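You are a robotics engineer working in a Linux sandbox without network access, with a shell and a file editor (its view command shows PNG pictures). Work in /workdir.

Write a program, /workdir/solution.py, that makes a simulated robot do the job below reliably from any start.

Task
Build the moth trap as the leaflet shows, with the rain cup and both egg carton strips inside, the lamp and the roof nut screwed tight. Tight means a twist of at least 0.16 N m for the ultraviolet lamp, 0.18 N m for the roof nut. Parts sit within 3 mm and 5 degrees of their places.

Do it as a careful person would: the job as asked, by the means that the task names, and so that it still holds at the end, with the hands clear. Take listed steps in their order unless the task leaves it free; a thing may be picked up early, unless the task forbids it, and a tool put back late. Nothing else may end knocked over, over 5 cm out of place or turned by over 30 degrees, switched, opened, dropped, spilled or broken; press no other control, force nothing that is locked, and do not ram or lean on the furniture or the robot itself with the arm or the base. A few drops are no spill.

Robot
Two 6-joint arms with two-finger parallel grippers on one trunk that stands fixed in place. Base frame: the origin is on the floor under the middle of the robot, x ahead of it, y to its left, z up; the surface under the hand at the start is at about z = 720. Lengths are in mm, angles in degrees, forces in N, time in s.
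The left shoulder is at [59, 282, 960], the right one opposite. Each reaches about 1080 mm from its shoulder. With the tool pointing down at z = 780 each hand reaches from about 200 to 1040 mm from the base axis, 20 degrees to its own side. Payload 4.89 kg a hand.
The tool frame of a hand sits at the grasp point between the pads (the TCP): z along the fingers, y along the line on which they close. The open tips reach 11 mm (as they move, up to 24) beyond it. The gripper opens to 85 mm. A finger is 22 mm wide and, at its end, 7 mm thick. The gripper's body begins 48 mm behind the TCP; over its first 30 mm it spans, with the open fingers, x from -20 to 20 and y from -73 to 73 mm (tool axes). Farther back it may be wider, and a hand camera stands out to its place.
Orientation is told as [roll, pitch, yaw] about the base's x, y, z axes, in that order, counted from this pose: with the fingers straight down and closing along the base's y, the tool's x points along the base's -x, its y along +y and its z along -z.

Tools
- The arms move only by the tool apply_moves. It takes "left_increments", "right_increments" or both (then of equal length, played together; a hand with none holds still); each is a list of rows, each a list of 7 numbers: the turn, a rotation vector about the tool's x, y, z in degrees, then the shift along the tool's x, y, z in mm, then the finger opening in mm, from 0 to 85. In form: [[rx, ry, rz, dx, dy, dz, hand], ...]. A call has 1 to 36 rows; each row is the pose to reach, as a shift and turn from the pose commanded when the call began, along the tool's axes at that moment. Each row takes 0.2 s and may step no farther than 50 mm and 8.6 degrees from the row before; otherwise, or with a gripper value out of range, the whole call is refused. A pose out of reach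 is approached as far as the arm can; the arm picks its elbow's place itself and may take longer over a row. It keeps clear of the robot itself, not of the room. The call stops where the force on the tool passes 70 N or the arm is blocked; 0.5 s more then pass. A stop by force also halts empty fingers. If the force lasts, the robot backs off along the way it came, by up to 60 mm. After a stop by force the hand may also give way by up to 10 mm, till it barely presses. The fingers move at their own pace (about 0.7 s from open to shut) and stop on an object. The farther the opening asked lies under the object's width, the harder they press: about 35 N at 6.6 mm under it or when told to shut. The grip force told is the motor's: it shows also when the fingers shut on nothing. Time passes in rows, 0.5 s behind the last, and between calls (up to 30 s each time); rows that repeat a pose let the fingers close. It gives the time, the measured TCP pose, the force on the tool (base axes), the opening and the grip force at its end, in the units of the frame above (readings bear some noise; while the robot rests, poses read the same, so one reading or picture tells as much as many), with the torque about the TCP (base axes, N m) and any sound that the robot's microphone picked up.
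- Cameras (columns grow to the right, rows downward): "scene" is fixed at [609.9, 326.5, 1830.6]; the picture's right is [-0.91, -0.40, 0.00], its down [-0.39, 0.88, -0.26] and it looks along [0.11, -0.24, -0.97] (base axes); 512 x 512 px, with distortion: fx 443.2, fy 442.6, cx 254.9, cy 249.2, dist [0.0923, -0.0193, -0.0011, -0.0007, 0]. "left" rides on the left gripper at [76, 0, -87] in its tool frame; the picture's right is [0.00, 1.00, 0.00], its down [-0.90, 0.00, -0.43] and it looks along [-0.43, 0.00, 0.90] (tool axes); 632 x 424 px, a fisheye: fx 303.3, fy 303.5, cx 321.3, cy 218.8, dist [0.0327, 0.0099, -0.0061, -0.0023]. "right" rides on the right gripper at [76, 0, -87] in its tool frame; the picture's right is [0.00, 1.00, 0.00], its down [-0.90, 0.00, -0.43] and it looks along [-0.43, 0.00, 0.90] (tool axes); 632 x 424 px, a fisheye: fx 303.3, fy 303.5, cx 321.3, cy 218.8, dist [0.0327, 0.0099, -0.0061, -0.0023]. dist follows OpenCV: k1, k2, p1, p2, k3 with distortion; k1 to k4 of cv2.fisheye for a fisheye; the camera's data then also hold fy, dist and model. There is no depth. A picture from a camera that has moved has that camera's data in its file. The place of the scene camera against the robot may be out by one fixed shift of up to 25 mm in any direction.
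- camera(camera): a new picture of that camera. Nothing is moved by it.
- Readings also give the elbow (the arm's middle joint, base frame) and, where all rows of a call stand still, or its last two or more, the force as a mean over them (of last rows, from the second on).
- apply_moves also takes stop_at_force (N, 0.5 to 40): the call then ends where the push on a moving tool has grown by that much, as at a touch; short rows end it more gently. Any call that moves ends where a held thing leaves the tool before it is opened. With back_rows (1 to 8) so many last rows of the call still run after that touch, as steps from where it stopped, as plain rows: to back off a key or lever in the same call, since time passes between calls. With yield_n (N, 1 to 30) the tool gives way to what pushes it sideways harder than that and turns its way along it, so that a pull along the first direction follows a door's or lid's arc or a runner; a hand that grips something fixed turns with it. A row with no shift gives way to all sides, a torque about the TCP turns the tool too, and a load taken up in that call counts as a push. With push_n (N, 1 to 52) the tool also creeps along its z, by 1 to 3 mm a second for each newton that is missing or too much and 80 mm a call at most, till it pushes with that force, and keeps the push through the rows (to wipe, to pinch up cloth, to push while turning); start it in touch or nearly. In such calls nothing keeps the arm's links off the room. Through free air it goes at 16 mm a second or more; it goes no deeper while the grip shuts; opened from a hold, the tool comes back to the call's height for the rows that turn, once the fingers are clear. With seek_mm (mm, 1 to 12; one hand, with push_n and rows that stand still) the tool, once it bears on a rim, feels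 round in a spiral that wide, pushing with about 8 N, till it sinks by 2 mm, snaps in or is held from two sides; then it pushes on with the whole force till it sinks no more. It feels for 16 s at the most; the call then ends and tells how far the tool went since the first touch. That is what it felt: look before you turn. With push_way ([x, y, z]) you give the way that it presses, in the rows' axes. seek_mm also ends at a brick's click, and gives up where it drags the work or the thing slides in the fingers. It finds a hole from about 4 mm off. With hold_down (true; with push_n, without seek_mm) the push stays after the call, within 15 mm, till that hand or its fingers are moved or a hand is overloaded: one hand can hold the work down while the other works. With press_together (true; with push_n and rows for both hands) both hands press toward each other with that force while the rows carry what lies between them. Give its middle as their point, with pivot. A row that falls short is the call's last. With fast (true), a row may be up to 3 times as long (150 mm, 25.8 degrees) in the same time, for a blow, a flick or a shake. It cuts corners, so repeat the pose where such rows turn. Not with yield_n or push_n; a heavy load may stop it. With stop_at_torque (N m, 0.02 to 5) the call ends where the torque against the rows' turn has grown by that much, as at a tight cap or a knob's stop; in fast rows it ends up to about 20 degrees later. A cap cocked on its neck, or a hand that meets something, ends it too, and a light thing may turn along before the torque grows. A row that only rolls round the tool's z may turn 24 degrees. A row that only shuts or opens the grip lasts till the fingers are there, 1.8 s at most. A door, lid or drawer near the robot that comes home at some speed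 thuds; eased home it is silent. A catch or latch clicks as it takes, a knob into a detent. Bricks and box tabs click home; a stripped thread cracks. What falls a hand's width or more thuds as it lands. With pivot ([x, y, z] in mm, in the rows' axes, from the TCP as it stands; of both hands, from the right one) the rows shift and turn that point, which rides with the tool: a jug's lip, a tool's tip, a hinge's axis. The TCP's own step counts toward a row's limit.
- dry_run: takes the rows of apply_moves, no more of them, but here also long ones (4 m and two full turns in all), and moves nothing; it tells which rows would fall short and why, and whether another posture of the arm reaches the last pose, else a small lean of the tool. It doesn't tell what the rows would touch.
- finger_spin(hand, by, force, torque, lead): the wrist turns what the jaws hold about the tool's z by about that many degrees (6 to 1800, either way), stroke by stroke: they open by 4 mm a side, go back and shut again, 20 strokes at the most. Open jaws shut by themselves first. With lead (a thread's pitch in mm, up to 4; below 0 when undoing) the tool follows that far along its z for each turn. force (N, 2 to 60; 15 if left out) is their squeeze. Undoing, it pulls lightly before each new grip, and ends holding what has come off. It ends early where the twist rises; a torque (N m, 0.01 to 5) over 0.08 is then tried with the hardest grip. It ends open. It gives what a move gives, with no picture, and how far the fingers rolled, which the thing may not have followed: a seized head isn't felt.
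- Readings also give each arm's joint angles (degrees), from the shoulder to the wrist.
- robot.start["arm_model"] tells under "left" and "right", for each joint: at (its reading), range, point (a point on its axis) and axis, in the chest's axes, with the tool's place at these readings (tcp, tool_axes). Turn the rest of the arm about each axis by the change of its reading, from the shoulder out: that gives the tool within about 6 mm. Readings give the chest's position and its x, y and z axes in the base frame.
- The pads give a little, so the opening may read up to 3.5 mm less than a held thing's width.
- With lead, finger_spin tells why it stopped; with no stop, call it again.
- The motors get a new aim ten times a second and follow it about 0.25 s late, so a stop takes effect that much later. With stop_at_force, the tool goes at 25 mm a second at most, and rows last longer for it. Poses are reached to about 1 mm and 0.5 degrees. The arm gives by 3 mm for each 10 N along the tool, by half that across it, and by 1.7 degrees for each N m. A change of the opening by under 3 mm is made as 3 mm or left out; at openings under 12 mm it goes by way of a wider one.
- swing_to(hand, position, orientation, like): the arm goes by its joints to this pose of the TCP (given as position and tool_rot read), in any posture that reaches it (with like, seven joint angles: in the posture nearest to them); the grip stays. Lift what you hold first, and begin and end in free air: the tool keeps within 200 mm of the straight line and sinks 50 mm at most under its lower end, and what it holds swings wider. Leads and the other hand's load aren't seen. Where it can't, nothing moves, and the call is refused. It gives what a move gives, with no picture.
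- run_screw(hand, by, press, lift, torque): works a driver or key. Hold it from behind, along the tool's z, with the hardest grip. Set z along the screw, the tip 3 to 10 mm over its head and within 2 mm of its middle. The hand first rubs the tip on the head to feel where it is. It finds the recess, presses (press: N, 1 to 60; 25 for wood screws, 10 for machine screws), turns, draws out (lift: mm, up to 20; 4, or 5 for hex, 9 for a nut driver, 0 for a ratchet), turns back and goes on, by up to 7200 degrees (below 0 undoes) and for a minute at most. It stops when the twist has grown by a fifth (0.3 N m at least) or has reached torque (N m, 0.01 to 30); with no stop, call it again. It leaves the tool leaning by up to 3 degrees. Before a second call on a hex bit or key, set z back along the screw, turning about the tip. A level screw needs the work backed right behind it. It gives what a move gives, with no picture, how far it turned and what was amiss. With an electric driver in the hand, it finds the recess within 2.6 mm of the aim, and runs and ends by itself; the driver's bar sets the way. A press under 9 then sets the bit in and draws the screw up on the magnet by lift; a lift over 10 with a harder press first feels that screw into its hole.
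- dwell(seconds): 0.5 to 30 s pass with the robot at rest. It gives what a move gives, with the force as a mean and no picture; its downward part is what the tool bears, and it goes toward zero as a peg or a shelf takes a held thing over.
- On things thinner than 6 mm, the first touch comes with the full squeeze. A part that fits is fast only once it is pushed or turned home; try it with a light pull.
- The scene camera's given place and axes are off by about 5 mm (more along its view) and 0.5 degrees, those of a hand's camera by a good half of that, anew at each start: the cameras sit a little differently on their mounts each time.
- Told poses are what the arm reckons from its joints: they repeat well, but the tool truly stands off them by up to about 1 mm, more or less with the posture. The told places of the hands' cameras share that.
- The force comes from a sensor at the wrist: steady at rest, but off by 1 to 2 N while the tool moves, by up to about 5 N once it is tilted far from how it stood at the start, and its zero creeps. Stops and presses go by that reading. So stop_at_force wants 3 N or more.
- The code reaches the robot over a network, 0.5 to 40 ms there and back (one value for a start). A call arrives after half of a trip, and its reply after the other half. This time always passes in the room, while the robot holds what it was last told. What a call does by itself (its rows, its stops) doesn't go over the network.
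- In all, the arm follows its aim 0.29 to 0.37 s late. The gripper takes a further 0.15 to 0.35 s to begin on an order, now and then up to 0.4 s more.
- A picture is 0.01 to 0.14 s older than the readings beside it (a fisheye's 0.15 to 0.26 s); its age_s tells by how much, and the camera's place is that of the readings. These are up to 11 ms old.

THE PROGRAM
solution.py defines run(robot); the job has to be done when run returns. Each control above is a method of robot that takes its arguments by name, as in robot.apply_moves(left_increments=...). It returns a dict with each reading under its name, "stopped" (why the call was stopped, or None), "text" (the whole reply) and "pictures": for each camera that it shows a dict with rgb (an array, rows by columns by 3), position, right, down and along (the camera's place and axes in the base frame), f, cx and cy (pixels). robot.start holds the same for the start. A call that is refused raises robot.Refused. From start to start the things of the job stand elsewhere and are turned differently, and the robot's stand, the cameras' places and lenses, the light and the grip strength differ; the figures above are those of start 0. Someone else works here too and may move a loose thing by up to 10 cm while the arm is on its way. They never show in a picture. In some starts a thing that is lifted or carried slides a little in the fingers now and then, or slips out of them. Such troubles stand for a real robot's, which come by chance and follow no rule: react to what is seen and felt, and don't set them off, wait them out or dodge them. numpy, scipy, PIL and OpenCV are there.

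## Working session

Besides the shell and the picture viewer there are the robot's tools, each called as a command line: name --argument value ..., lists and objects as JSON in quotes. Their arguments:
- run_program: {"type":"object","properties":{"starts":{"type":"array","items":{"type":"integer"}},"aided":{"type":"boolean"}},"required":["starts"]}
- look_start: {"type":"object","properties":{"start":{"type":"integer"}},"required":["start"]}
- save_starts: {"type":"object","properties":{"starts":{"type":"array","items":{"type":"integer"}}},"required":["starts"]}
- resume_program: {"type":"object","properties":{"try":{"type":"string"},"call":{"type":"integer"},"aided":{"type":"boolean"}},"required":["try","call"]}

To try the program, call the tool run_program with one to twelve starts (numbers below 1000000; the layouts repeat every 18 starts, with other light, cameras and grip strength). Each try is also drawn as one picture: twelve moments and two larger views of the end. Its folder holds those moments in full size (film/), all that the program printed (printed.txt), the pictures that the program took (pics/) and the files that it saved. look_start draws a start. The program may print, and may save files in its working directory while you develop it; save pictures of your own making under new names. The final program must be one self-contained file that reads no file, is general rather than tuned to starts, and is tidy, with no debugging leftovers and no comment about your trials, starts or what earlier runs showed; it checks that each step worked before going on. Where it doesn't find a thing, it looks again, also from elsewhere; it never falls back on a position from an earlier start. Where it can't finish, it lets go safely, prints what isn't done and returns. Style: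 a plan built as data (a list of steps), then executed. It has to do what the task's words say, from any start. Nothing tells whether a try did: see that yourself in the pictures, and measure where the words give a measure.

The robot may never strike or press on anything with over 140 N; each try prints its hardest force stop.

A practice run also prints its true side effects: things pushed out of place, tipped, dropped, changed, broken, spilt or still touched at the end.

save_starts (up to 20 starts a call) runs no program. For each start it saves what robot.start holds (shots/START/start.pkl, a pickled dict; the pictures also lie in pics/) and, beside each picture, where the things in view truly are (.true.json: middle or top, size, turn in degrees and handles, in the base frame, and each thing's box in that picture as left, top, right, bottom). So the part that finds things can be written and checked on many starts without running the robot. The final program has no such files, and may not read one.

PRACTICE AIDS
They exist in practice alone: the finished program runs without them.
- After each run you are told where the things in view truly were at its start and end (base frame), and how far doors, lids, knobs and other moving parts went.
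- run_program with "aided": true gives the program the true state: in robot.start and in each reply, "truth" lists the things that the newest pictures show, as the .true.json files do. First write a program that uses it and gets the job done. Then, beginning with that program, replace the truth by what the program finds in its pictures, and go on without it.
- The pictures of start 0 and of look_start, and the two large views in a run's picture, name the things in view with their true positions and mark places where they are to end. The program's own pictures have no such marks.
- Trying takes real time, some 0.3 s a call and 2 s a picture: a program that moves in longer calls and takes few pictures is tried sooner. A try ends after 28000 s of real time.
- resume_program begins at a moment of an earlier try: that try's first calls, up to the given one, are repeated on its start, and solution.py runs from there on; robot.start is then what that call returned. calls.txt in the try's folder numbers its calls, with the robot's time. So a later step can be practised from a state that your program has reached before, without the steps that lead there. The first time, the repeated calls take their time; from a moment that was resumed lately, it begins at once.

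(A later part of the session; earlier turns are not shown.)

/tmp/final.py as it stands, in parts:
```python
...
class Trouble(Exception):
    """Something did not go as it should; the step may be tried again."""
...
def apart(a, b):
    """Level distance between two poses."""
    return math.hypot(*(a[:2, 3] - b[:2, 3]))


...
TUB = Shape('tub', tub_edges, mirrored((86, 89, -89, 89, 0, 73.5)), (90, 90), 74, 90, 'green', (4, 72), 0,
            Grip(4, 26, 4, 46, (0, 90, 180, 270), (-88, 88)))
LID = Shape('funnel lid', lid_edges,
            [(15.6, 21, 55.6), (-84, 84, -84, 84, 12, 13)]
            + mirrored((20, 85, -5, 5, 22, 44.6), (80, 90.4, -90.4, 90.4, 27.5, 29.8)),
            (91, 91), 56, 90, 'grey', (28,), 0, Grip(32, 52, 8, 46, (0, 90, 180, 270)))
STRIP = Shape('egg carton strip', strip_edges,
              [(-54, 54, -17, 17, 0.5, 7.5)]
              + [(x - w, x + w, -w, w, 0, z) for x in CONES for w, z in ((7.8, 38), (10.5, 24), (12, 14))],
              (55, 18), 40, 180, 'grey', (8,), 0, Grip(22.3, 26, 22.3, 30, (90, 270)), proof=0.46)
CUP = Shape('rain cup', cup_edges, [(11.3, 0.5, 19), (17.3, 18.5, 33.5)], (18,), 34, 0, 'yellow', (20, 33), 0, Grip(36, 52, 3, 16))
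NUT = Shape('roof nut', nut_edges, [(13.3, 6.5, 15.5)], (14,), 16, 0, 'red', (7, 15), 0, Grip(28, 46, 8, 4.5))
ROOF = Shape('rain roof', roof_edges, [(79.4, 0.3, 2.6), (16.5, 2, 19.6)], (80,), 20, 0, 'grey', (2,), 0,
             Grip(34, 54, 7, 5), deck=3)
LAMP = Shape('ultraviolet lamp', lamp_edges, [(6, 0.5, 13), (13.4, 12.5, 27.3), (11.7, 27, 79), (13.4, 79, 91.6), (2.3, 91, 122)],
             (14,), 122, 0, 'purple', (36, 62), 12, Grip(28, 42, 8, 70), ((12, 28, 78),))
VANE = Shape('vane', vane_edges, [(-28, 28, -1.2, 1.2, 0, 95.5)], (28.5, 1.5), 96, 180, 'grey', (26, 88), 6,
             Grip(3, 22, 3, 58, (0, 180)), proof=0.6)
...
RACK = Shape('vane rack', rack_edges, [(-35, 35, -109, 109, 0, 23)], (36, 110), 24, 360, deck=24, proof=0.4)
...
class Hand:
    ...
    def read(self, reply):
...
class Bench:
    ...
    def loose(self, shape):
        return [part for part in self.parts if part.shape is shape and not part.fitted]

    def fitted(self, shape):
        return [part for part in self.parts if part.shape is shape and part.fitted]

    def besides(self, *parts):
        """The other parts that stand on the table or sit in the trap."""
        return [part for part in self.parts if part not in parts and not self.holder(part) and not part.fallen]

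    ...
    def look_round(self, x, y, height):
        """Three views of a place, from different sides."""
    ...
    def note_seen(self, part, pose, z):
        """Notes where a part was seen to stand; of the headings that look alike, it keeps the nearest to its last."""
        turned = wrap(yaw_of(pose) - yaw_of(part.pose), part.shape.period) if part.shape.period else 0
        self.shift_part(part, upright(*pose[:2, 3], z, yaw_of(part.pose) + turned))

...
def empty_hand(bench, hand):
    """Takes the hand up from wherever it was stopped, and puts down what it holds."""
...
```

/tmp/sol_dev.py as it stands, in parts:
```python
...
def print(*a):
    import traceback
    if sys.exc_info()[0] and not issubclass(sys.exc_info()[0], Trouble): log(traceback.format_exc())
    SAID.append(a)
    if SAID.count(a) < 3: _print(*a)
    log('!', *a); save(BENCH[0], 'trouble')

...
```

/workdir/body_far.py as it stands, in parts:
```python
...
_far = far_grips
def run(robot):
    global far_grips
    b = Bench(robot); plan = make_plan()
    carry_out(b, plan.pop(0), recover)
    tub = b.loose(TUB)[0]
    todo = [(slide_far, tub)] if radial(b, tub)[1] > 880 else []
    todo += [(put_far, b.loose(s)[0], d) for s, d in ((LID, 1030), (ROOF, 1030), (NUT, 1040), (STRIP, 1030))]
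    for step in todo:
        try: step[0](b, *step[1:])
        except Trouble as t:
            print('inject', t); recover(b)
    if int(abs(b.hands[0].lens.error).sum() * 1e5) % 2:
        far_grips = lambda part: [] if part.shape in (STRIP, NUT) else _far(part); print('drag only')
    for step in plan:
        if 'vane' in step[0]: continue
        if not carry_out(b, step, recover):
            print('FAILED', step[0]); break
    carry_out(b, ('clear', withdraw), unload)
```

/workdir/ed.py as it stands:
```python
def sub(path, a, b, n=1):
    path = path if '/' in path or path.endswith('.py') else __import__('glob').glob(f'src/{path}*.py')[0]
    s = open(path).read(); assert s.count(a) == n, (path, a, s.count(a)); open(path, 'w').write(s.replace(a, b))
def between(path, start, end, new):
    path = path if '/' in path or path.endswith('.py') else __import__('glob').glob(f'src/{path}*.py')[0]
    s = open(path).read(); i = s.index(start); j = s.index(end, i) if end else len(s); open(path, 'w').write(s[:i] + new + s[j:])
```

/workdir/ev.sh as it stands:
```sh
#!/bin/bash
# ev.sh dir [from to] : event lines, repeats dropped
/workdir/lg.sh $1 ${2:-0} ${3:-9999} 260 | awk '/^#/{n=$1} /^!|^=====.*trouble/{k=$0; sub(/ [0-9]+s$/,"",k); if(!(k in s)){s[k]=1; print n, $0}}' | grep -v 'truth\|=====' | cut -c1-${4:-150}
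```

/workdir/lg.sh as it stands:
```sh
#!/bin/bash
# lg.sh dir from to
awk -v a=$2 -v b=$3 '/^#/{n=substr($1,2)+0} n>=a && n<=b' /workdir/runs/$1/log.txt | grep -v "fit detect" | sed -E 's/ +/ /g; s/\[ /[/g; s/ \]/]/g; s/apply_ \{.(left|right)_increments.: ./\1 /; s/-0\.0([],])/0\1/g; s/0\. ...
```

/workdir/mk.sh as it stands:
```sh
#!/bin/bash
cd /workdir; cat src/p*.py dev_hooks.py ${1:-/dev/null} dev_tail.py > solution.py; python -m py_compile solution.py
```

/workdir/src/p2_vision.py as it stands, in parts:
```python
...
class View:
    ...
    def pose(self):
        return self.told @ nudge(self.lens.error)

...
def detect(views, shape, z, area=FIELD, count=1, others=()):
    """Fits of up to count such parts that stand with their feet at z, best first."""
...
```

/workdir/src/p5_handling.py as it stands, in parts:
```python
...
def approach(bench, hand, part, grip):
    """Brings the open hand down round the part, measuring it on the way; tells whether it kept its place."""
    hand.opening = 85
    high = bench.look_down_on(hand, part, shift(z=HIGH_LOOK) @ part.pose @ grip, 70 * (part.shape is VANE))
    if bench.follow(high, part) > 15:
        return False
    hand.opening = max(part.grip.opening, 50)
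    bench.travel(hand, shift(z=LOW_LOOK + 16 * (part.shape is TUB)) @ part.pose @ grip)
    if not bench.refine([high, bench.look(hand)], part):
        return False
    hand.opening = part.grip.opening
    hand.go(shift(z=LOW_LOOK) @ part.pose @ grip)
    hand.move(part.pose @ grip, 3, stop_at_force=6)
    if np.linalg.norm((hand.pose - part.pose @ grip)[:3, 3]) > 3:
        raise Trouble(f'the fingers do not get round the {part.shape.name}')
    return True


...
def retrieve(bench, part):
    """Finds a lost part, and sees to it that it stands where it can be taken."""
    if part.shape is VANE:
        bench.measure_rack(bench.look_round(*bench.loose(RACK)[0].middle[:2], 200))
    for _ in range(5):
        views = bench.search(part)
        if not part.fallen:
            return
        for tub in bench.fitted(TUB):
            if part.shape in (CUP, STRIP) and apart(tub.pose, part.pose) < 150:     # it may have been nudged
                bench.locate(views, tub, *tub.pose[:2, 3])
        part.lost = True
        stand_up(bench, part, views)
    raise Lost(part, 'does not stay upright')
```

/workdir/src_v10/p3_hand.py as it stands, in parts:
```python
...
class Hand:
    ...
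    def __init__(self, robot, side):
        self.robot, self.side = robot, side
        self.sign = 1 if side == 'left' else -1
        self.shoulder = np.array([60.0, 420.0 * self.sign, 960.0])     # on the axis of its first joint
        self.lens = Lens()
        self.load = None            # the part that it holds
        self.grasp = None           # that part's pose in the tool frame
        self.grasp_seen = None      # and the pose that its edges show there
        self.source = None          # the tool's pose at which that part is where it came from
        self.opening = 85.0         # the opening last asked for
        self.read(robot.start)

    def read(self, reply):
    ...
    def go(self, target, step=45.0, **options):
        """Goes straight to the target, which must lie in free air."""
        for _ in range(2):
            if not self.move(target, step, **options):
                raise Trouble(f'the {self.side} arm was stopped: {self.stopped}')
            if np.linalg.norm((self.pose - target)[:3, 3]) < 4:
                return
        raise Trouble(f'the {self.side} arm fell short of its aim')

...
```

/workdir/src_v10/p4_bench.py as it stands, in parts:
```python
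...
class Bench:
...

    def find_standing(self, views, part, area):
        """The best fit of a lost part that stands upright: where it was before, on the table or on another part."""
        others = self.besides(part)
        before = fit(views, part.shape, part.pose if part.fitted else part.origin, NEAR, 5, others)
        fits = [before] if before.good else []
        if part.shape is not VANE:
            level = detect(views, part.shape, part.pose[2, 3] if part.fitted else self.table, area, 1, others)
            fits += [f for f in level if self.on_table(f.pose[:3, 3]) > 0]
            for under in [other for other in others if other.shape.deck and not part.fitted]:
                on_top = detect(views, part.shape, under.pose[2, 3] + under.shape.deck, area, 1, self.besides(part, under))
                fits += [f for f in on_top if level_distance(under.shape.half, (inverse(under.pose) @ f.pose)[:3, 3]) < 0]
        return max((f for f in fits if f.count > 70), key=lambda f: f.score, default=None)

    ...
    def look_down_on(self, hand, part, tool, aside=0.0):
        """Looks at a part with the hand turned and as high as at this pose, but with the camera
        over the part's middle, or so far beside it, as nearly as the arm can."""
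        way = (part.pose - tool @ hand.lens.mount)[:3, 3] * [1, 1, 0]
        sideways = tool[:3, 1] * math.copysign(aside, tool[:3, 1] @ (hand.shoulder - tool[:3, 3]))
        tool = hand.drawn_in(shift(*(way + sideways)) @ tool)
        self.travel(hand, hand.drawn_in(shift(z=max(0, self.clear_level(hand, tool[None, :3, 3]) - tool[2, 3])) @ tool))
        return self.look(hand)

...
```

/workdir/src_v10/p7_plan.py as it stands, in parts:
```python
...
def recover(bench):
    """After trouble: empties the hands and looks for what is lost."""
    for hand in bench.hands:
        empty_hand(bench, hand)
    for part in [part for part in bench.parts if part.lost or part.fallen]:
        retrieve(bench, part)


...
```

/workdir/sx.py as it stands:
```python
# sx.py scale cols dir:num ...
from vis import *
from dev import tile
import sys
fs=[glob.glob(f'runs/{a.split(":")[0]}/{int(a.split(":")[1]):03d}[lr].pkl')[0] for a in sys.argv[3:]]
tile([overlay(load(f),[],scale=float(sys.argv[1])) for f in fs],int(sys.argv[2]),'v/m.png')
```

View /workdir/v/m.png

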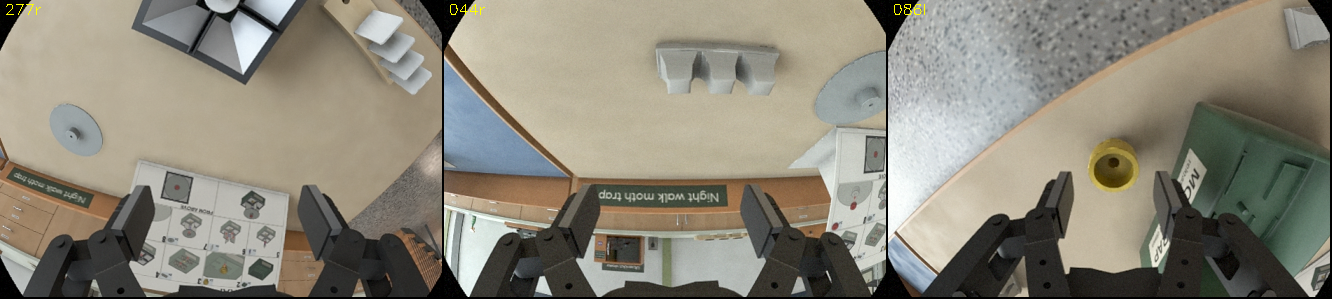

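```bash
cd /workdir && cat > e3.py <<'E'
from ed import *
sub('p4', '''        """Looks at a part with the hand turned and as high as at this pose, but with the camera
        over the part's middle, or so far beside it, as nearly as the arm can."""
        way = (part.pose - tool @ hand.lens.mount)[:3, 3] * [1, 1, 0]
''', '''        """Looks at a part with the hand turned and as high as at this pose, but with the camera over
        the part's middle (along the fingers), or so far beside it, as nearly as the arm can."""
        way = part.middle - (tool @ hand.lens.mount)[:3, 3]
        way -= tool[:3, 2] * way[2] / tool[2, 2]
''')
sub('p4', '''    def find_standing(self, views, part, area):''', '''    def measure_round(self, place):
        """Measures afresh what stands round this place."""
        views = self.look_round(*place[:2, 3], 260)
        free = [part for part in self.besides() if not part.fitted and part.shape not in (RACK, VANE, LAMP)]
        for part in (self.fitted(LID) or self.fitted(TUB)) + free:
            x, y, z = part.pose[:3, 3]
            if apart(part.pose, place) < 330:
                for found in detect(views, part.shape, z, (x - 160, x + 160, y - 160, y + 160), 1, self.besides(part)):
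                    self.note_seen(part, found.pose, z)

    def find_standing(self, views, part, area):''')
sub('p1', '''        part.lost = True

''', '''        part.lost = True


class Blocked(Trouble):
    """A hand has met something, which someone may have moved into its way; the place is marked to be looked at."""

    def __init__(self, hand, words):
        super().__init__(f'the {hand.side} hand {words}')
        hand.blocked_at = hand.pose

''')
sub('p3', '''        self.opening = 85.0         # the opening last asked for
''', '''        self.opening = 85.0         # the opening last asked for
        self.blocked_at = None      # where it has met something unforeseen
''')
sub('p3', '''                raise Trouble(f'the {self.side} arm was stopped: {self.stopped}')''', '''                raise Blocked(self, f'was stopped: {self.stopped}')''')
sub('p5', '''        raise Trouble(f'the fingers do not get round the {part.shape.name}')''', '''        raise Blocked(hand, f'does not get round the {part.shape.name}')''')
sub('p7', '''    """After trouble: empties the hands and looks for what is lost."""
    for hand in bench.hands:
        empty_hand(bench, hand)
''', '''    """After trouble: empties the hands, and looks for what was in their way and for what is lost."""
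    for hand in bench.hands:
        empty_hand(bench, hand)
    for hand in [hand for hand in bench.hands if hand.blocked_at is not None]:
        place, hand.blocked_at = hand.blocked_at, None
        bench.measure_round(place)
''')
E
python e3.py && cat >> body_far.py <<'E'
E
python - <<'E'
s=open('/workdir/body_far.py').read()
s=s.replace("""    if int(abs(b.hands[0].lens.error).sum() * 1e5) % 2:
        far_grips = lambda part: [] if part.shape in (STRIP, NUT) else _far(part); print('drag only')
""","""    if int(b.loose(CUP)[0].pose[0, 3] // 10) % 2:
        far_grips = lambda part: [] if part.shape in (STRIP, NUT) else _far(part); print('drag only')
""")
s=s.replace("for s, d in ((LID, 1030), (ROOF, 1030), (NUT, 1040), (STRIP, 1030))]","for s, d in ((NUT, 1040), (STRIP, 1030), (LID, 1030), (ROOF, 1030))]")
s=s.replace("        if 'vane' in step[0]: continue\n","        if 'vane' in step[0] and ' 1 ' not in step[0]: continue\n")
open('/workdir/body_far.py','w').write(s)
E
./mk.sh body_far.py; for s in 1 3 7 6; do ./ev.sh 059_start$s | head -12; done | cut -c1-130
```

```text
#36 ! far tub 960
#56 ! FAR funnel lid [1077.32 258.87 719.58]
#56 ! far funnel lid [1077. 259.]
#56 ! no spot rain roof
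#59 ! inject the roof nut is not where it was
#66 ! locate roof nut True [751.6 -448.1 727.6] tilt 0 5s
#69 ! inject the egg carton strip is not where it was
#76 ! locate egg carton strip True [881.7 -370.1 739.6] tilt 0 5s
#76 ! drag only
#139 ! slid 3.6
#215 ! press the funnel lid on: the funnel lid has moved out of reach
#248 ! press the funnel lid on: the funnel lid slipped out of the fingers
#36 ! far tub 970
#54 ! FAR funnel lid [1088.59 366.09 719.32]
#54 ! far funnel lid [1089. 366.]
#63 ! inject the rain roof is not where it was
#70 ! locate rain roof True [951. -370.1 729.2] tilt 0 10s
#73 ! inject the roof nut is not where it was
#80 ! locate roof nut True [804.4 -218.5 727.3] tilt 0 4s
#85 ! inject the egg carton strip is not where it was
#92 ! locate egg carton strip True [737.3 -119.4 739.3] tilt 0 8s
#92 ! drag only
#233 ! press the funnel lid on: the funnel lid is not where it was
#240 ! locate funnel lid True [1088.4 366.1 747.3] tilt 0 8s
#38 ! far tub 1000
#38 ! no spot funnel lid
#52 ! inject the rain roof slipped out of the fingers
#59 ! locate rain roof True [843.5 -128.4 729.9] tilt 0 5s
#62 ! inject the roof nut is not where it was
#69 ! locate roof nut True [836.6 -263.2 728.] tilt 0 10s
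#72 ! inject the egg carton strip is not where it was
#79 ! locate egg carton strip True [695.7 -81.9 740.] tilt 0 7s
#79 ! drag only
#34 ! inject the tub is not where it was
#41 ! locate tub True [855.7 130. 756.8] tilt 0 19s
#41 ! no spot funnel lid
#61 ! FAR rain roof [1077.32 -258.87 719.79]
#61 ! far rain roof [1077. -259.]
#64 ! inject the roof nut is not where it was
#71 ! locate roof nut True [697. -433.2 727.8] tilt 0 4s
#74 ! inject the egg carton strip is not where it was
#81 ! locate egg carton strip True [837.8 -313.6 739.8] tilt 0 16s
#277 ! put the roof on: the ultraviolet lamp is not where it was
#287 ! locate ultraviolet lamp True [717.4 4.6 872.9] tilt 0 1s
#301 ! locate ultraviolet lamp True [717.2 4.5 873.] tilt 0 1s
```

run_program --starts '[1,6,16,14,10,0,4,7]' --aided true

```text
start 1: the program ran to its end; ended at 1109 s after 490 calls; force stops 0; side effects: none; picture: runs/060_start1/film.png
truly, at the start (base frame, mm): moth trap tub middle [921.0, -117.0, 757.0], turned 92.0 degrees; egg carton strip middle [882.0, -370.0, 740.0], turned -74.0 degrees; egg carton strip middle [736.0, -341.0, 740.0], turned 117.0 degrees; rain cup middle [627.0, -355.0, 737.0], turned -87.0 degrees; funnel lid middle [836.0, 225.0, 748.0], turned 94.0 degrees; vane middle [677.0, 291.0, 774.0], turned -94.0 degrees; vane middle [674.0, 249.0, 774.0], turned -94.0 degrees; vane middle [672.0, 208.0, 774.0], turned -94.0 degrees; vane middle [669.0, 166.0, 774.0], turned -94.0 degrees; rain roof middle [686.0, -113.0, 730.0], turned 120.0 degrees; ultraviolet lamp middle [665.0, 114.0, 793.0], turned -94.0 degrees; roof nut middle [752.0, -448.0, 728.0], turned 49.0 degrees; vane rack middle [671.0, 202.0, 732.0], turned -94.0 degrees
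truly, at the end (base frame, mm): moth trap tub middle [685.0, -39.0, 757.0], turned 84.0 degrees; egg carton strip middle [635.0, -33.0, 744.0], turned -96.0 degrees; rain cup middle [685.0, -38.0, 741.0], turned -64.0 degrees; funnel lid middle [685.0, -39.0, 796.0], turned 84.0 degrees; vane middle [677.0, 291.0, 774.0], turned -94.0 degrees; vane middle [674.0, 249.0, 774.0], turned -94.0 degrees; vane middle [672.0, 207.0, 774.0], turned -94.0 degrees; vane middle [736.0, -46.0, 846.0], turned -96.0 degrees; rain roof middle [685.0, -39.0, 914.0], turned 114.0 degrees; ultraviolet lamp middle [685.0, -39.0, 873.0], turned -92.0 degrees; roof nut middle [685.0, -39.0, 932.0], turned 24.0 degrees
far tub 960
far roof nut [1077. -636.]
far egg carton strip [1067. -634.]
far funnel lid [1077.  259.]
no spot rain roof
bring the tub within reach: the tub is not where it was
find its fences: the tub is not where it was
lay egg carton strip 1 in its fence: the egg carton strip is not where it was
press the funnel lid on: the funnel lid has moved out of reach

start 6: the program ran to its end; ended at 749 s after 359 calls; force stops 0; side effects: none; picture: runs/060_start6/film.png
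truly, at the start (base frame, mm): moth trap tub middle [941.0, 82.0, 757.0], turned 169.0 degrees; egg carton strip middle [659.0, 3.0, 740.0], turned 142.0 degrees; egg carton strip middle [838.0, -313.0, 740.0], turned -154.0 degrees; rain cup middle [632.0, -314.0, 737.0], turned -72.0 degrees; funnel lid middle [904.0, 360.0, 748.0], turned -76.0 degrees; vane middle [681.0, 355.0, 774.0], turned -104.0 degrees; vane middle [671.0, 314.0, 774.0], turned -104.0 degrees; vane middle [660.0, 273.0, 774.0], turned -104.0 degrees; vane middle [650.0, 232.0, 774.0], turned -104.0 degrees; rain roof middle [916.0, -164.0, 730.0], turned -11.0 degrees; ultraviolet lamp middle [637.0, 182.0, 793.0], turned -104.0 degrees; roof nut middle [697.0, -433.0, 728.0], turned 18.0 degrees; vane rack middle [659.0, 267.0, 732.0], turned -104.0 degrees
truly, at the end (base frame, mm): moth trap tub middle [790.0, 3.0, 757.0], turned 170.0 degrees; egg carton strip middle [656.0, -127.0, 740.0], turned 142.0 degrees; egg carton strip middle [1085.0, -260.0, 740.0], turned -87.0 degrees; rain cup middle [789.0, 3.0, 741.0], turned -53.0 degrees; funnel lid middle [904.0, 360.0, 748.0], turned -76.0 degrees; vane middle [681.0, 355.0, 774.0], turned -104.0 degrees; vane middle [671.0, 314.0, 774.0], turned -104.0 degrees; vane middle [660.0, 273.0, 774.0], turned -104.0 degrees; vane middle [650.0, 232.0, 774.0], turned -104.0 degrees; rain roof middle [1090.0, -420.0, 730.0], turned -14.0 degrees; ultraviolet lamp middle [637.0, 182.0, 793.0], turned -104.0 degrees; roof nut middle [1095.0, -529.0, 728.0], turned 20.0 degrees; vane rack middle [659.0, 267.0, 732.0], turned -104.0 degrees
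far tub 990
far roof nut [1094. -529.]
far egg carton strip [1077. -259.]
no spot funnel lid
far rain roof [1090. -420.]
drag only
bring the tub within reach: the tub is not where it was
lay egg carton strip 1 in its fence: the egg carton strip cannot be gripped
lay egg carton strip 1 in its fence: the egg carton strip cannot be gripped
FAILED lay egg carton strip 1 in its fence

start 16: the program ran to its end; ended at 994 s after 428 calls; force stops 0; side effects: none; picture: runs/060_start16/film.png
truly, at the start (base frame, mm): moth trap tub middle [909.0, 115.0, 757.0], turned -31.0 degrees; egg carton strip middle [655.0, 46.0, 740.0], turned -161.0 degrees; egg carton strip middle [686.0, -259.0, 740.0], turned 88.0 degrees; rain cup middle [706.0, -360.0, 737.0], turned -4.0 degrees; funnel lid middle [899.0, 423.0, 748.0], turned -14.0 degrees; vane middle [663.0, 356.0, 774.0], turned -89.0 degrees; vane middle [664.0, 314.0, 774.0], turned -89.0 degrees; vane middle [665.0, 272.0, 774.0], turned -89.0 degrees; vane middle [666.0, 230.0, 774.0], turned -89.0 degrees; rain roof middle [862.0, -125.0, 730.0], turned -87.0 degrees; ultraviolet lamp middle [667.0, 178.0, 793.0], turned -89.0 degrees; roof nut middle [868.0, -283.0, 728.0], turned -158.0 degrees; vane rack middle [665.0, 266.0, 732.0], turned -89.0 degrees
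truly, at the end (base frame, mm): moth trap tub middle [716.0, -11.0, 757.0], turned -32.0 degrees; egg carton strip middle [690.0, -53.0, 744.0], turned -32.0 degrees; egg carton strip middle [745.0, 32.0, 744.0], turned 148.0 degrees; rain cup middle [717.0, -10.0, 741.0], turned 24.0 degrees; funnel lid middle [717.0, -10.0, 796.0], turned -32.0 degrees; vane middle [663.0, 357.0, 774.0], turned -89.0 degrees; vane middle [664.0, 315.0, 774.0], turned -89.0 degrees; vane middle [665.0, 273.0, 774.0], turned -89.0 degrees; vane middle [745.0, 33.0, 846.0], turned -32.0 degrees; rain roof middle [717.0, -11.0, 914.0], turned -99.0 degrees; ultraviolet lamp middle [717.0, -10.0, 873.0], turned -92.0 degrees; roof nut middle [717.0, -10.0, 932.0], turned -150.0 degrees; vane rack middle [665.0, 267.0, 732.0], turned -89.0 degrees
no spot tub
far roof nut [1087. -257.]
far egg carton strip [1040.  738.]
no spot funnel lid
far rain roof [1089. -474.]
lay egg carton strip 1 in its fence: the egg carton strip is not where it was
put the roof on: the rain roof has moved out of reach

start 14: the program ran to its end; ended at 873 s after 343 calls; force stops 0; side effects: none; picture: runs/060_start14/film.png
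truly, at the start (base frame, mm): moth trap tub middle [841.0, 78.0, 757.0], turned 154.0 degrees; egg carton strip middle [663.0, 123.0, 740.0], turned -99.0 degrees; egg carton strip middle [764.0, -351.0, 740.0], turned 145.0 degrees; rain cup middle [681.0, -121.0, 737.0], turned 144.0 degrees; funnel lid middle [995.0, 425.0, 748.0], turned -113.0 degrees; vane middle [768.0, 516.0, 774.0], turned -107.0 degrees; vane middle [756.0, 476.0, 774.0], turned -107.0 degrees; vane middle [743.0, 436.0, 774.0], turned -107.0 degrees; vane middle [730.0, 396.0, 774.0], turned -107.0 degrees; rain roof middle [876.0, -156.0, 730.0], turned -104.0 degrees; ultraviolet lamp middle [715.0, 346.0, 793.0], turned -107.0 degrees; roof nut middle [899.0, -292.0, 728.0], turned 163.0 degrees; vane rack middle [741.0, 430.0, 732.0], turned -107.0 degrees
truly, at the end (base frame, mm): moth trap tub middle [776.0, 20.0, 757.0], turned 139.0 degrees; egg carton strip middle [663.0, 123.0, 740.0], turned -99.0 degrees; egg carton strip middle [1023.0, -261.0, 734.0], turned 92.0 degrees; rain cup middle [776.0, 20.0, 741.0], turned 162.0 degrees; funnel lid middle [1090.0, 367.0, 748.0], turned -119.0 degrees; vane middle [768.0, 516.0, 774.0], turned -107.0 degrees; vane middle [756.0, 476.0, 774.0], turned -107.0 degrees; vane middle [743.0, 436.0, 774.0], turned -107.0 degrees; vane middle [730.0, 396.0, 774.0], turned -107.0 degrees; rain roof middle [1021.0, -51.0, 730.0], turned -104.0 degrees; ultraviolet lamp middle [715.0, 346.0, 793.0], turned -107.0 degrees; roof nut middle [1080.0, -258.0, 731.0], turned 155.0 degrees; vane rack middle [741.0, 430.0, 732.0], turned -107.0 degrees
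far roof nut [1087. -257.]
far egg carton strip [1077. -259.]
far funnel lid [1089.  366.]
far rain roof [1022.  -51.]
lay egg carton strip 1 in its fence: the egg carton strip is not where it was
lay egg carton strip 1 in its fence: the egg carton strip is not where it was
FAILED lay egg carton strip 1 in its fence

start 10: the program ran to its end; ended at 977 s after 356 calls; force stops 0; side effects: none; picture: runs/060_start10/film.png
truly, at the start (base frame, mm): moth trap tub middle [817.0, 61.0, 757.0], turned -157.0 degrees; egg carton strip middle [636.0, 35.0, 740.0], turned -72.0 degrees; egg carton strip middle [774.0, -390.0, 740.0], turned -2.0 degrees; rain cup middle [642.0, -282.0, 737.0], turned 83.0 degrees; funnel lid middle [969.0, 347.0, 748.0], turned 131.0 degrees; vane middle [700.0, 420.0, 774.0], turned -108.0 degrees; vane middle [687.0, 380.0, 774.0], turned -108.0 degrees; vane middle [674.0, 340.0, 774.0], turned -108.0 degrees; vane middle [661.0, 300.0, 774.0], turned -108.0 degrees; rain roof middle [810.0, -180.0, 730.0], turned -90.0 degrees; ultraviolet lamp middle [646.0, 250.0, 793.0], turned -108.0 degrees; roof nut middle [663.0, -175.0, 728.0], turned -57.0 degrees; vane rack middle [672.0, 334.0, 732.0], turned -108.0 degrees
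truly, at the end (base frame, mm): moth trap tub middle [762.0, 50.0, 757.0], turned -157.0 degrees; egg carton strip middle [1050.0, 206.0, 734.0], turned -87.0 degrees; egg carton strip middle [774.0, -390.0, 740.0], turned -2.0 degrees; rain cup middle [762.0, 49.0, 741.0], turned 106.0 degrees; funnel lid middle [1054.0, 411.0, 748.0], turned 133.0 degrees; vane middle [700.0, 420.0, 774.0], turned -108.0 degrees; vane middle [687.0, 380.0, 774.0], turned -108.0 degrees; vane middle [674.0, 340.0, 774.0], turned -108.0 degrees; vane middle [661.0, 300.0, 774.0], turned -108.0 degrees; rain roof middle [810.0, -180.0, 730.0], turned -90.0 degrees; ultraviolet lamp middle [646.0, 250.0, 793.0], turned -108.0 degrees; roof nut middle [1087.0, -258.0, 728.0], turned -58.0 degrees; vane rack middle [672.0, 334.0, 732.0], turned -108.0 degrees
far roof nut [1087. -257.]
far egg carton strip [1067.  206.]
far funnel lid [1089.  474.]
no spot rain roof
lay egg carton strip 1 in its fence: the egg carton strip is not where it was
lay egg carton strip 1 in its fence: the egg carton strip is not where it was
FAILED lay egg carton strip 1 in its fence

start 0: the program ran to its end; ended at 710 s after 330 calls; force stops 0; side effects: none; picture: runs/060_start0/film.png
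truly, at the start (base frame, mm): moth trap tub middle [901.0, 143.0, 757.0], turned 57.0 degrees; egg carton strip middle [726.0, 158.0, 740.0], turned -110.0 degrees; egg carton strip middle [986.0, -271.0, 740.0], turned 92.0 degrees; rain cup middle [678.0, -334.0, 737.0], turned -7.0 degrees; funnel lid middle [906.0, 423.0, 748.0], turned -10.0 degrees; vane middle [722.0, 514.0, 774.0], turned -97.0 degrees; vane middle [718.0, 472.0, 774.0], turned -97.0 degrees; vane middle [713.0, 430.0, 774.0], turned -97.0 degrees; vane middle [708.0, 389.0, 774.0], turned -97.0 degrees; rain roof middle [780.0, -104.0, 730.0], turned -88.0 degrees; ultraviolet lamp middle [702.0, 337.0, 793.0], turned -97.0 degrees; roof nut middle [855.0, -316.0, 728.0], turned 81.0 degrees; vane rack middle [712.0, 424.0, 732.0], turned -97.0 degrees
truly, at the end (base frame, mm): moth trap tub middle [760.0, 50.0, 757.0], turned 57.0 degrees; egg carton strip middle [669.0, 202.0, 740.0], turned -110.0 degrees; egg carton strip middle [1070.0, -282.0, 740.0], turned 91.0 degrees; rain cup middle [760.0, 50.0, 741.0], turned 20.0 degrees; funnel lid middle [906.0, 423.0, 748.0], turned -10.0 degrees; vane middle [722.0, 514.0, 774.0], turned -97.0 degrees; vane middle [718.0, 472.0, 774.0], turned -97.0 degrees; vane middle [713.0, 430.0, 774.0], turned -97.0 degrees; vane middle [708.0, 389.0, 774.0], turned -97.0 degrees; rain roof middle [1005.0, -52.0, 730.0], turned -94.0 degrees; ultraviolet lamp middle [702.0, 337.0, 793.0], turned -97.0 degrees; roof nut middle [1098.0, -366.0, 728.0], turned 80.0 degrees; vane rack middle [712.0, 424.0, 732.0], turned -97.0 degrees
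no spot tub
far roof nut [1099. -366.]
far egg carton strip [1077. -259.]
no spot funnel lid
far rain roof [1022.  -51.]
drag only
lay egg carton strip 1 in its fence: the egg carton strip cannot be gripped
lay egg carton strip 1 in its fence: the egg carton strip cannot be gripped
FAILED lay egg carton strip 1 in its fence

start 4: the program ran to its end; ended at 1183 s after 662 calls; force stops 0; side effects: trap cup on the floor; picture: runs/060_start4/film.png
truly, at the start (base frame, mm): moth trap tub middle [858.0, 44.0, 757.0], turned -76.0 degrees; egg carton strip middle [638.0, 21.0, 740.0], turned 120.0 degrees; egg carton strip middle [655.0, -315.0, 740.0], turned -177.0 degrees; rain cup middle [571.0, -429.0, 737.0], turned 153.0 degrees; funnel lid middle [888.0, 371.0, 748.0], turned 85.0 degrees; vane middle [669.0, 321.0, 774.0], turned -111.0 degrees; vane middle [654.0, 281.0, 774.0], turned -111.0 degrees; vane middle [639.0, 242.0, 774.0], turned -111.0 degrees; vane middle [624.0, 203.0, 774.0], turned -111.0 degrees; rain roof middle [832.0, -194.0, 730.0], turned 160.0 degrees; ultraviolet lamp middle [606.0, 154.0, 793.0], turned -111.0 degrees; roof nut middle [651.0, -250.0, 728.0], turned 139.0 degrees; vane rack middle [637.0, 236.0, 732.0], turned -111.0 degrees
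truly, at the end (base frame, mm): moth trap tub middle [790.0, 6.0, 757.0], turned -75.0 degrees; egg carton strip middle [638.0, 21.0, 740.0], turned 120.0 degrees; egg carton strip middle [1076.0, -260.0, 740.0], turned -90.0 degrees; rain cup middle [553.0, -455.0, 16.0], turned 131.0 degrees; funnel lid middle [1088.0, 474.0, 748.0], turned 89.0 degrees; vane middle [669.0, 321.0, 774.0], turned -111.0 degrees; vane middle [654.0, 281.0, 774.0], turned -111.0 degrees; vane middle [639.0, 242.0, 774.0], turned -111.0 degrees; vane middle [624.0, 203.0, 774.0], turned -111.0 degrees; rain roof middle [1089.0, -475.0, 730.0], turned 130.0 degrees; ultraviolet lamp middle [606.0, 154.0, 793.0], turned -111.0 degrees; roof nut middle [1098.0, -366.0, 728.0], turned 138.0 degrees; vane rack middle [637.0, 236.0, 732.0], turned -111.0 degrees
no spot tub
far roof nut [1099. -366.]
far egg carton strip [1077. -259.]
far funnel lid [1089.  474.]
far rain roof [1089. -474.]
drag only
set the rain cup on its peg: the rain cup slipped out of the fingers
set the rain cup on its peg: the rain cup was not found again
set the rain cup on its peg: the rain cup was not found again
FAILED set the rain cup on its peg

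start 7: the program ran to its end; ended at 1004 s after 439 calls; force stops 0; side effects: none; picture: runs/060_start7/film.png
truly, at the start (base frame, mm): moth trap tub middle [901.0, 98.0, 757.0], turned -151.0 degrees; egg carton strip middle [935.0, -345.0, 740.0], turned -88.0 degrees; egg carton strip middle [696.0, -82.0, 740.0], turned 109.0 degrees; rain cup middle [732.0, -357.0, 737.0], turned 0.0 degrees; funnel lid middle [944.0, 412.0, 748.0], turned 73.0 degrees; vane middle [726.0, 455.0, 774.0], turned -84.0 degrees; vane middle [730.0, 413.0, 774.0], turned -84.0 degrees; vane middle [735.0, 371.0, 774.0], turned -84.0 degrees; vane middle [740.0, 330.0, 774.0], turned -84.0 degrees; rain roof middle [845.0, -129.0, 730.0], turned -89.0 degrees; ultraviolet lamp middle [746.0, 278.0, 793.0], turned -84.0 degrees; roof nut middle [837.0, -263.0, 728.0], turned 13.0 degrees; vane rack middle [736.0, 365.0, 732.0], turned -84.0 degrees
truly, at the end (base frame, mm): moth trap tub middle [790.0, 5.0, 757.0], turned -152.0 degrees; egg carton strip middle [928.0, -347.0, 740.0], turned -81.0 degrees; egg carton strip middle [954.0, -275.0, 734.0], turned 102.0 degrees; rain cup middle [790.0, 4.0, 741.0], turned 29.0 degrees; funnel lid middle [944.0, 412.0, 748.0], turned 73.0 degrees; vane middle [726.0, 455.0, 774.0], turned -84.0 degrees; vane middle [730.0, 413.0, 774.0], turned -84.0 degrees; vane middle [735.0, 371.0, 774.0], turned -84.0 degrees; vane middle [740.0, 330.0, 774.0], turned -84.0 degrees; rain roof middle [1088.0, -474.0, 730.0], turned -121.0 degrees; ultraviolet lamp middle [746.0, 278.0, 793.0], turned -84.0 degrees; roof nut middle [1083.0, -263.0, 731.0], turned 23.0 degrees; vane rack middle [736.0, 365.0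, 732.0], turned -84.0 degrees
far tub 1000
far roof nut [1087. -257.]
far egg carton strip [1077. -259.]
no spot funnel lid
far rain roof [1089. -474.]
drag only
lay egg carton strip 1 in its fence: the egg carton strip cannot be gripped
lay egg carton strip 1 in its fence: the egg carton strip cannot be gripped
lay egg carton strip 1 in its fence: the egg carton strip does not keep still
lay egg carton strip 1 in its fence: the egg carton strip does not keep still
lay egg carton strip 1 in its fence: the egg carton strip is not where it was
lay egg carton strip 1 in its fence: the egg carton strip is not where it was
lay egg carton strip 1 in its fence: the egg carton strip is not between the fingers
FAILED lay egg carton strip 1 in its fence
```

```bash
cd /workdir && for s in 6 0 10; do echo == $s; ./ev.sh 060_start$s | grep -v -i "far" | head -14 | cut -c1-130; done; n=$(grep -n "cup slipped" runs/060_start4/log.txt | head -1 | cut -d: -f1); sed -n $((n-9)),$((n))p runs/060_start4/log.txt | cut -c1-330
```

```text
== 6
#76 ! no spot funnel lid
#94 ! drag only
#116 ! bring the tub within reach: the tub is not where it was
#123 ! locate tub True [984. 64.4 756.5] tilt 0 3s
#173 ! drag egg carton strip
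#185 ! lay egg carton strip 1 in its fence: the egg carton strip cannot be gripped
#194 ! locate egg carton strip True [1077.7 -259.4 739.7] tilt 0 11s
#215 ! locate egg carton strip True [1078.5 -259.1 739.7] tilt 0 6s
#236 ! locate egg carton strip True [1079.1 -259.7 739.8] tilt 0 8s
#257 ! locate egg carton strip True [1079.4 -259.1 739.7] tilt 0 9s
#278 ! locate egg carton strip True [1083.5 -259.6 739.7] tilt 0 7s
#299 ! locate egg carton strip True [1083.9 -259.1 739.8] tilt 0 5s
#320 ! locate egg carton strip True [1083.1 -259.5 739.7] tilt 0 6s
#341 ! locate egg carton strip True [1083.7 -260.1 739.7] tilt 0 7s
== 0
#23 ! no spot tub
#57 ! no spot funnel lid
#75 ! drag only
#144 ! drag egg carton strip
#156 ! lay egg carton strip 1 in its fence: the egg carton strip cannot be gripped
#165 ! locate egg carton strip True [1079.9 -259.5 739.6] tilt 0 7s
#186 ! locate egg carton strip True [1079.8 -259.3 739.6] tilt 0 7s
#207 ! locate egg carton strip True [1080.8 -259.6 739.6] tilt 0 9s
#228 ! locate egg carton strip True [1062.1 -281.5 739.6] tilt 0 12s
#249 ! locate egg carton strip True [1066.4 -281.7 739.6] tilt 0 7s
#270 ! locate egg carton strip True [1066.8 -281.6 739.6] tilt 0 6s
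#291 ! locate egg carton strip True [1067.2 -281.2 739.6] tilt 0 9s
#312 ! locate egg carton strip True [1067.7 -281.7 739.6] tilt 0 8s
#324 ! FAILED lay egg carton strip 1 in its fence
== 10
#79 ! no spot rain roof
#133 ! lay egg carton strip 1 in its fence: the egg carton strip is not where it was
#140 ! locate egg carton strip True fallen [1090.7 386.8 779.7] tilt 98 14s
#146 ! locate egg carton strip True fallen [1122.9 416.7 755.7] tilt 122 14s
#146 ! choose 26 143 120 0s None
#146 ! choose 26 143 40 0s None
#146 ! choose 26 143 36 0s None
#146 ! choose 56 74 36 0s None
#146 ! choose 28 68 40 0s None
#146 ! choose 28 68 36 0s None
#146 ! choose 26 145 120 0s None
#146 ! choose 26 145 40 0s None
#146 ! choose 26 145 36 0s None
#146 ! choose 56 86 36 0s None
     fit refine2 cup s0.95/142 at [ 571.6 -428.4  720.7] yaw 1.0 d[ 0.2 -0.1  0.8 -0.   0.   0.6]
#122 t230 apply_ {'right_increments': '2r [0.3, 0.1, -0.1, -0.3, -0.2, -0.7, 52.0]'} -> p[ 571.6 -428.1  791.8] rot[ -0.1   0.2 -14.7] F[-0.9 -0.1  0.1] T[ 0.   -0.13 -0.01] gap52.5 gf0.0 
#123 t233 apply_ {'right_increments': '12r [-0.1, -0.2, -0.1, -0.2, -0.3, 32.3, 52.0]', 'stop_at_force': 6} -> p[ 571.8 -428.9  759.6] rot[  0.3  -0.1 -14.2] F[-0.6 -0.4  0.8] T[ 0.05 -0.09  0.  ] gap52.5 gf0.0 
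#124 t235 apply_ {'right_increments': '2r [0.0, 0.0, 0.0, 0.0, 0.0, 0.0, 33.0]'} -> p[ 571.8 -428.8  759.6] rot[  0.3  -0.1 -14.2] F[-0.7 -0.1  0.9] T[ 0.   -0.11  0.  ] gap36.0 gf18.9 
#125 look 125r
     fit shut_o1 cup s0.83/48 at [ 571.6 -428.4  720.6] yaw 0.8 d[ 0.  -0.  -0.1  0.   0.   0. ]
#126 t237 apply_ {'right_increments': '7r [0.0, 0.0, 0.0, -0.1, 0.2, -30.0, 33.0]', 'stop_at_force': 40} -> p[ 571.5 -428.4  789.6] rot[  0.3  -0.1 -14.2] F[-0.1 -0.3  0. ] T[ 0.03 -0.01 -0.03] gap36.0 gf19.0 
#127 t238 apply_ {'right_increments': '4r [0.0, 0.0, 0.0, -0.1, 0.3, -61.9, 33.0]'} -> p[ 572.  -428.2  851.8] rot[  0.3   0.  -14.2] F[-0.8  0.3  0.1] T[-0.04 -0.14 -0.02] gap36.0 gf18.6 
#128 t240 apply_ {'right_increments': '23r [-0.0, 0.1, -43.8, -148.4, 515.5, 3.0, 33.0]'} -> p[ 654.8 -287.3  850.4] rot[-0.2 -0.1 -1.3] F[-0.3 -0.1 -0.1] T[ 0.01 -0.06 -0.01] gap33.3 gf0.0 stopped in row 7 (right hand): the held thing left the tool; the commanded pose is now the measured one
! set the rain cup on its peg: the rain cup slipped out of the fingers
```

```bash
cd /workdir && ./lg.sh 060_start6 173 186 200; ./lg.sh 060_start10 124 134 170; python sx.py 0.7 3 060_start4:125 060_start4:121 060_start10:133
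```

```text
#173 look 173r
! drag egg carton strip
#174 t328 right 3r [0.1,-12.2,0.2,-47.8,-22.6,13.5,0]'} -> p[1065.7 -295.5 886.1] rot[0.2 -28.2 -0.2] F[-0.5 -1.9 -0.3] T[0.27 -0.05 0.17] gap0.0 gf34.8 
#175 t329 right 3r [0.1,0.2,-0.2,40.2,-0.2,74.7,0]'} -> p[1065.9 -295.6 800.7] rot[0.2 -28.2 -0.2] F[-0.3 -2.3 0.] T[0.32 0. 0.22] gap0.0 gf34.0 
#176 t333 right 36r [0.1,0.2,-0.2,24.8,0,45.5,0]','stop_at_force': 4} -> p[1065.9 -295.6 784.7] rot[-0.2 -27.8 -0.1] F[-0.5 -2.2 0.8] T[0.31 -0.04 0.21] gap0.0 gf31.7 stopped in row 14 (right hand): t
#177 t335 right 9r [0,0,0,27.0,-0.1,-13.1,0]','stop_at_force': 12} -> p[1035.7 -295.6 783.4] rot[-0.2 -27.8 -0.1] F[-0.2 -2.1 -0.2] T[0.3 -0.02 0.18] gap0.0 gf33.6 
#178 t336 right 2r [0,0,0,-0.9,0,-1.8,0]'} -> p[1035.6 -295.6 785.5] rot[-0.2 -27.8 -0.1] F[-0.5 -2.3 0.] T[0.33 -0.04 0.19] gap0.0 gf33.5 
#179 t342 right 26r [-0.2,-0.2,-0.1,17.1,0.3,32.4,0]','stop_at_force': 4} -> p[1035.7 -295.6 748.9] rot[0.1 -28.1 0.2] F[-0.5 -2.1 0.2] T[0.3 -0.03 0.19] gap0.0 gf34.0 
#180 t344 right 9r [0,0,0,26.9,0.1,-13.2,0]','stop_at_force': 12} -> p[1006. -295.2 747.6] rot[0.1 -28.1 0.2] F[-0.4 -3. 0.] T[0.42 -0.03 0.24] gap0.0 gf34.2 
#181 t346 right 2r [0,0,0,-0.9,0,-1.8,0]'} -> p[1005.9 -295.2 749.8] rot[0.1 -28.1 0.2] F[-0.7 -2.4 0.4] T[0.36 -0.04 0.2] gap0.0 gf34.0 
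#182 t347 right 2r [0.2,0.1,0.2,0.7,-0.2,0.7,0]','stop_at_force': 4} -> p[1005.1 -295.9 748.8] rot[0.1 -28.1 0.2] F[-0.6 -2.5 0.1] T[0.36 -0.05 0.21] gap0.0 gf33.2 
#183 t349 right 9r [0,0,0,26.9,0.1,-13.2,0]','stop_at_force': 12} -> p[975.8 -295.5 747.8] rot[0.1 -28.1 0.2] F[-0.3 -2.1 0.2] T[0.3 -0.02 0.18] gap0.0 gf33.6 
#184 t350 right 2r [0,0,0,-0.9,0,-1.8,0]'} -> p[976. -295.7 749.9] rot[0.1 -28.1 0.2] F[-0.5 -2. 0.] T[0.29 -0.04 0.17] gap0.0 gf34.1 
#185 t352 right 5r [0,0,0,-14.1,0,-26.5,0]'} -> p[975.3 -295.6 780.] rot[0.1 -28.1 0.2] F[-0.3 -2.2 0.2] T[0.32 -0.01 0.18] gap0.0 gf33.8 
! lay egg carton strip 1 in its fence: the egg carton strip cannot be gripped
===== trouble state 185
#186 t353 right 2r [0,0,0,0,0,0,10]'} -> p[975.3 -295.6 779.9] rot[0.1 -28.1 0.2] F[-0.2 -2.1 0.4] T[0.31 0.03 0.18] gap9.9 gf0.1 
#124 t249 right 7r [0,0,0,0.2,-0.3,-42.0,52.0]'} -> p[762. 50.6 804.3] rot[-0.4 0.3 23.1] F[0. -0.1 -0.8] T[0.01 0. 0.] gap52.0 gf0.0 
#125 look 125r
#126 t251 right 3r [0,0,0,0.3,-0.4,-60,85.0]'} -> p[762.1 50.3 864.] rot[-0.4 0.3 23.1] F[-0.3 0.2 -0.8] T[-0.04 -0.05 -0.01] gap84.9 gf0.0 
#127 t252 right 3r [0,0,0,-56.6,-1.8,-0.6,85.0]'} -> p[815. 71. 864.4] rot[-0.4 0.3 23.2] F[-0.1 -0.4 -0.7] T[0.05 -0.03 -0.01] gap84.9 gf0.1 
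#128 look 128r
===== rain cup state 128
#129 t254 right 5r [0,0,0,44.2,-8.6,-155.3,85.0]'} -> p[777.6 46.7 1020.5] rot[-0.4 0.3 23.1] F[0. -0.8 -1.] T[0.11 0. 0.] gap84.9 gf0.0 
#130 t257 right 15r [-0.5,-0.2,23.1,488.2,-386.1,5.8,85.0]'} -> p[482.5 -501.2 1017.6] rot[0.2 -0.1 0.3] F[0.6 -0.1 -0.8] T[0. 0.09 -0.02] gap84.9 gf0.1 
#131 t261 left 14r [-0.1,-16.0,0.1,-496.7,-266.7,0.5,85.0]'} -> p[975.8 232.5 1017.7] rot[0. -15.6 0.] F[0.6 0.6 -0.1] T[-0.08 0.07 0.] gap85.1 gf0.0 
#132 t262 left 5r [0,-0.4,0,5.2,-5.2,136.1,85.0]'} -> p[1008.2 228.1 885.9] rot[0. -16.5 0.] F[0.4 0.2 -0.1] T[-0.03 0.05 0.02] gap85.1 gf0.0 
#133 look 133l
! lay egg carton strip 1 in its fence: the egg carton strip is not where it was
===== trouble state 133
#134 t265 left 3r [0,0,0,-9.5,2.4,-73.6,85.0]'} -> p[996.5 230.5 959.8] rot[0. -16.6 0.] F[1. 0.7 -0.4] T[-0.09 0.11 -0.03] gap85.1 gf0.1 
```

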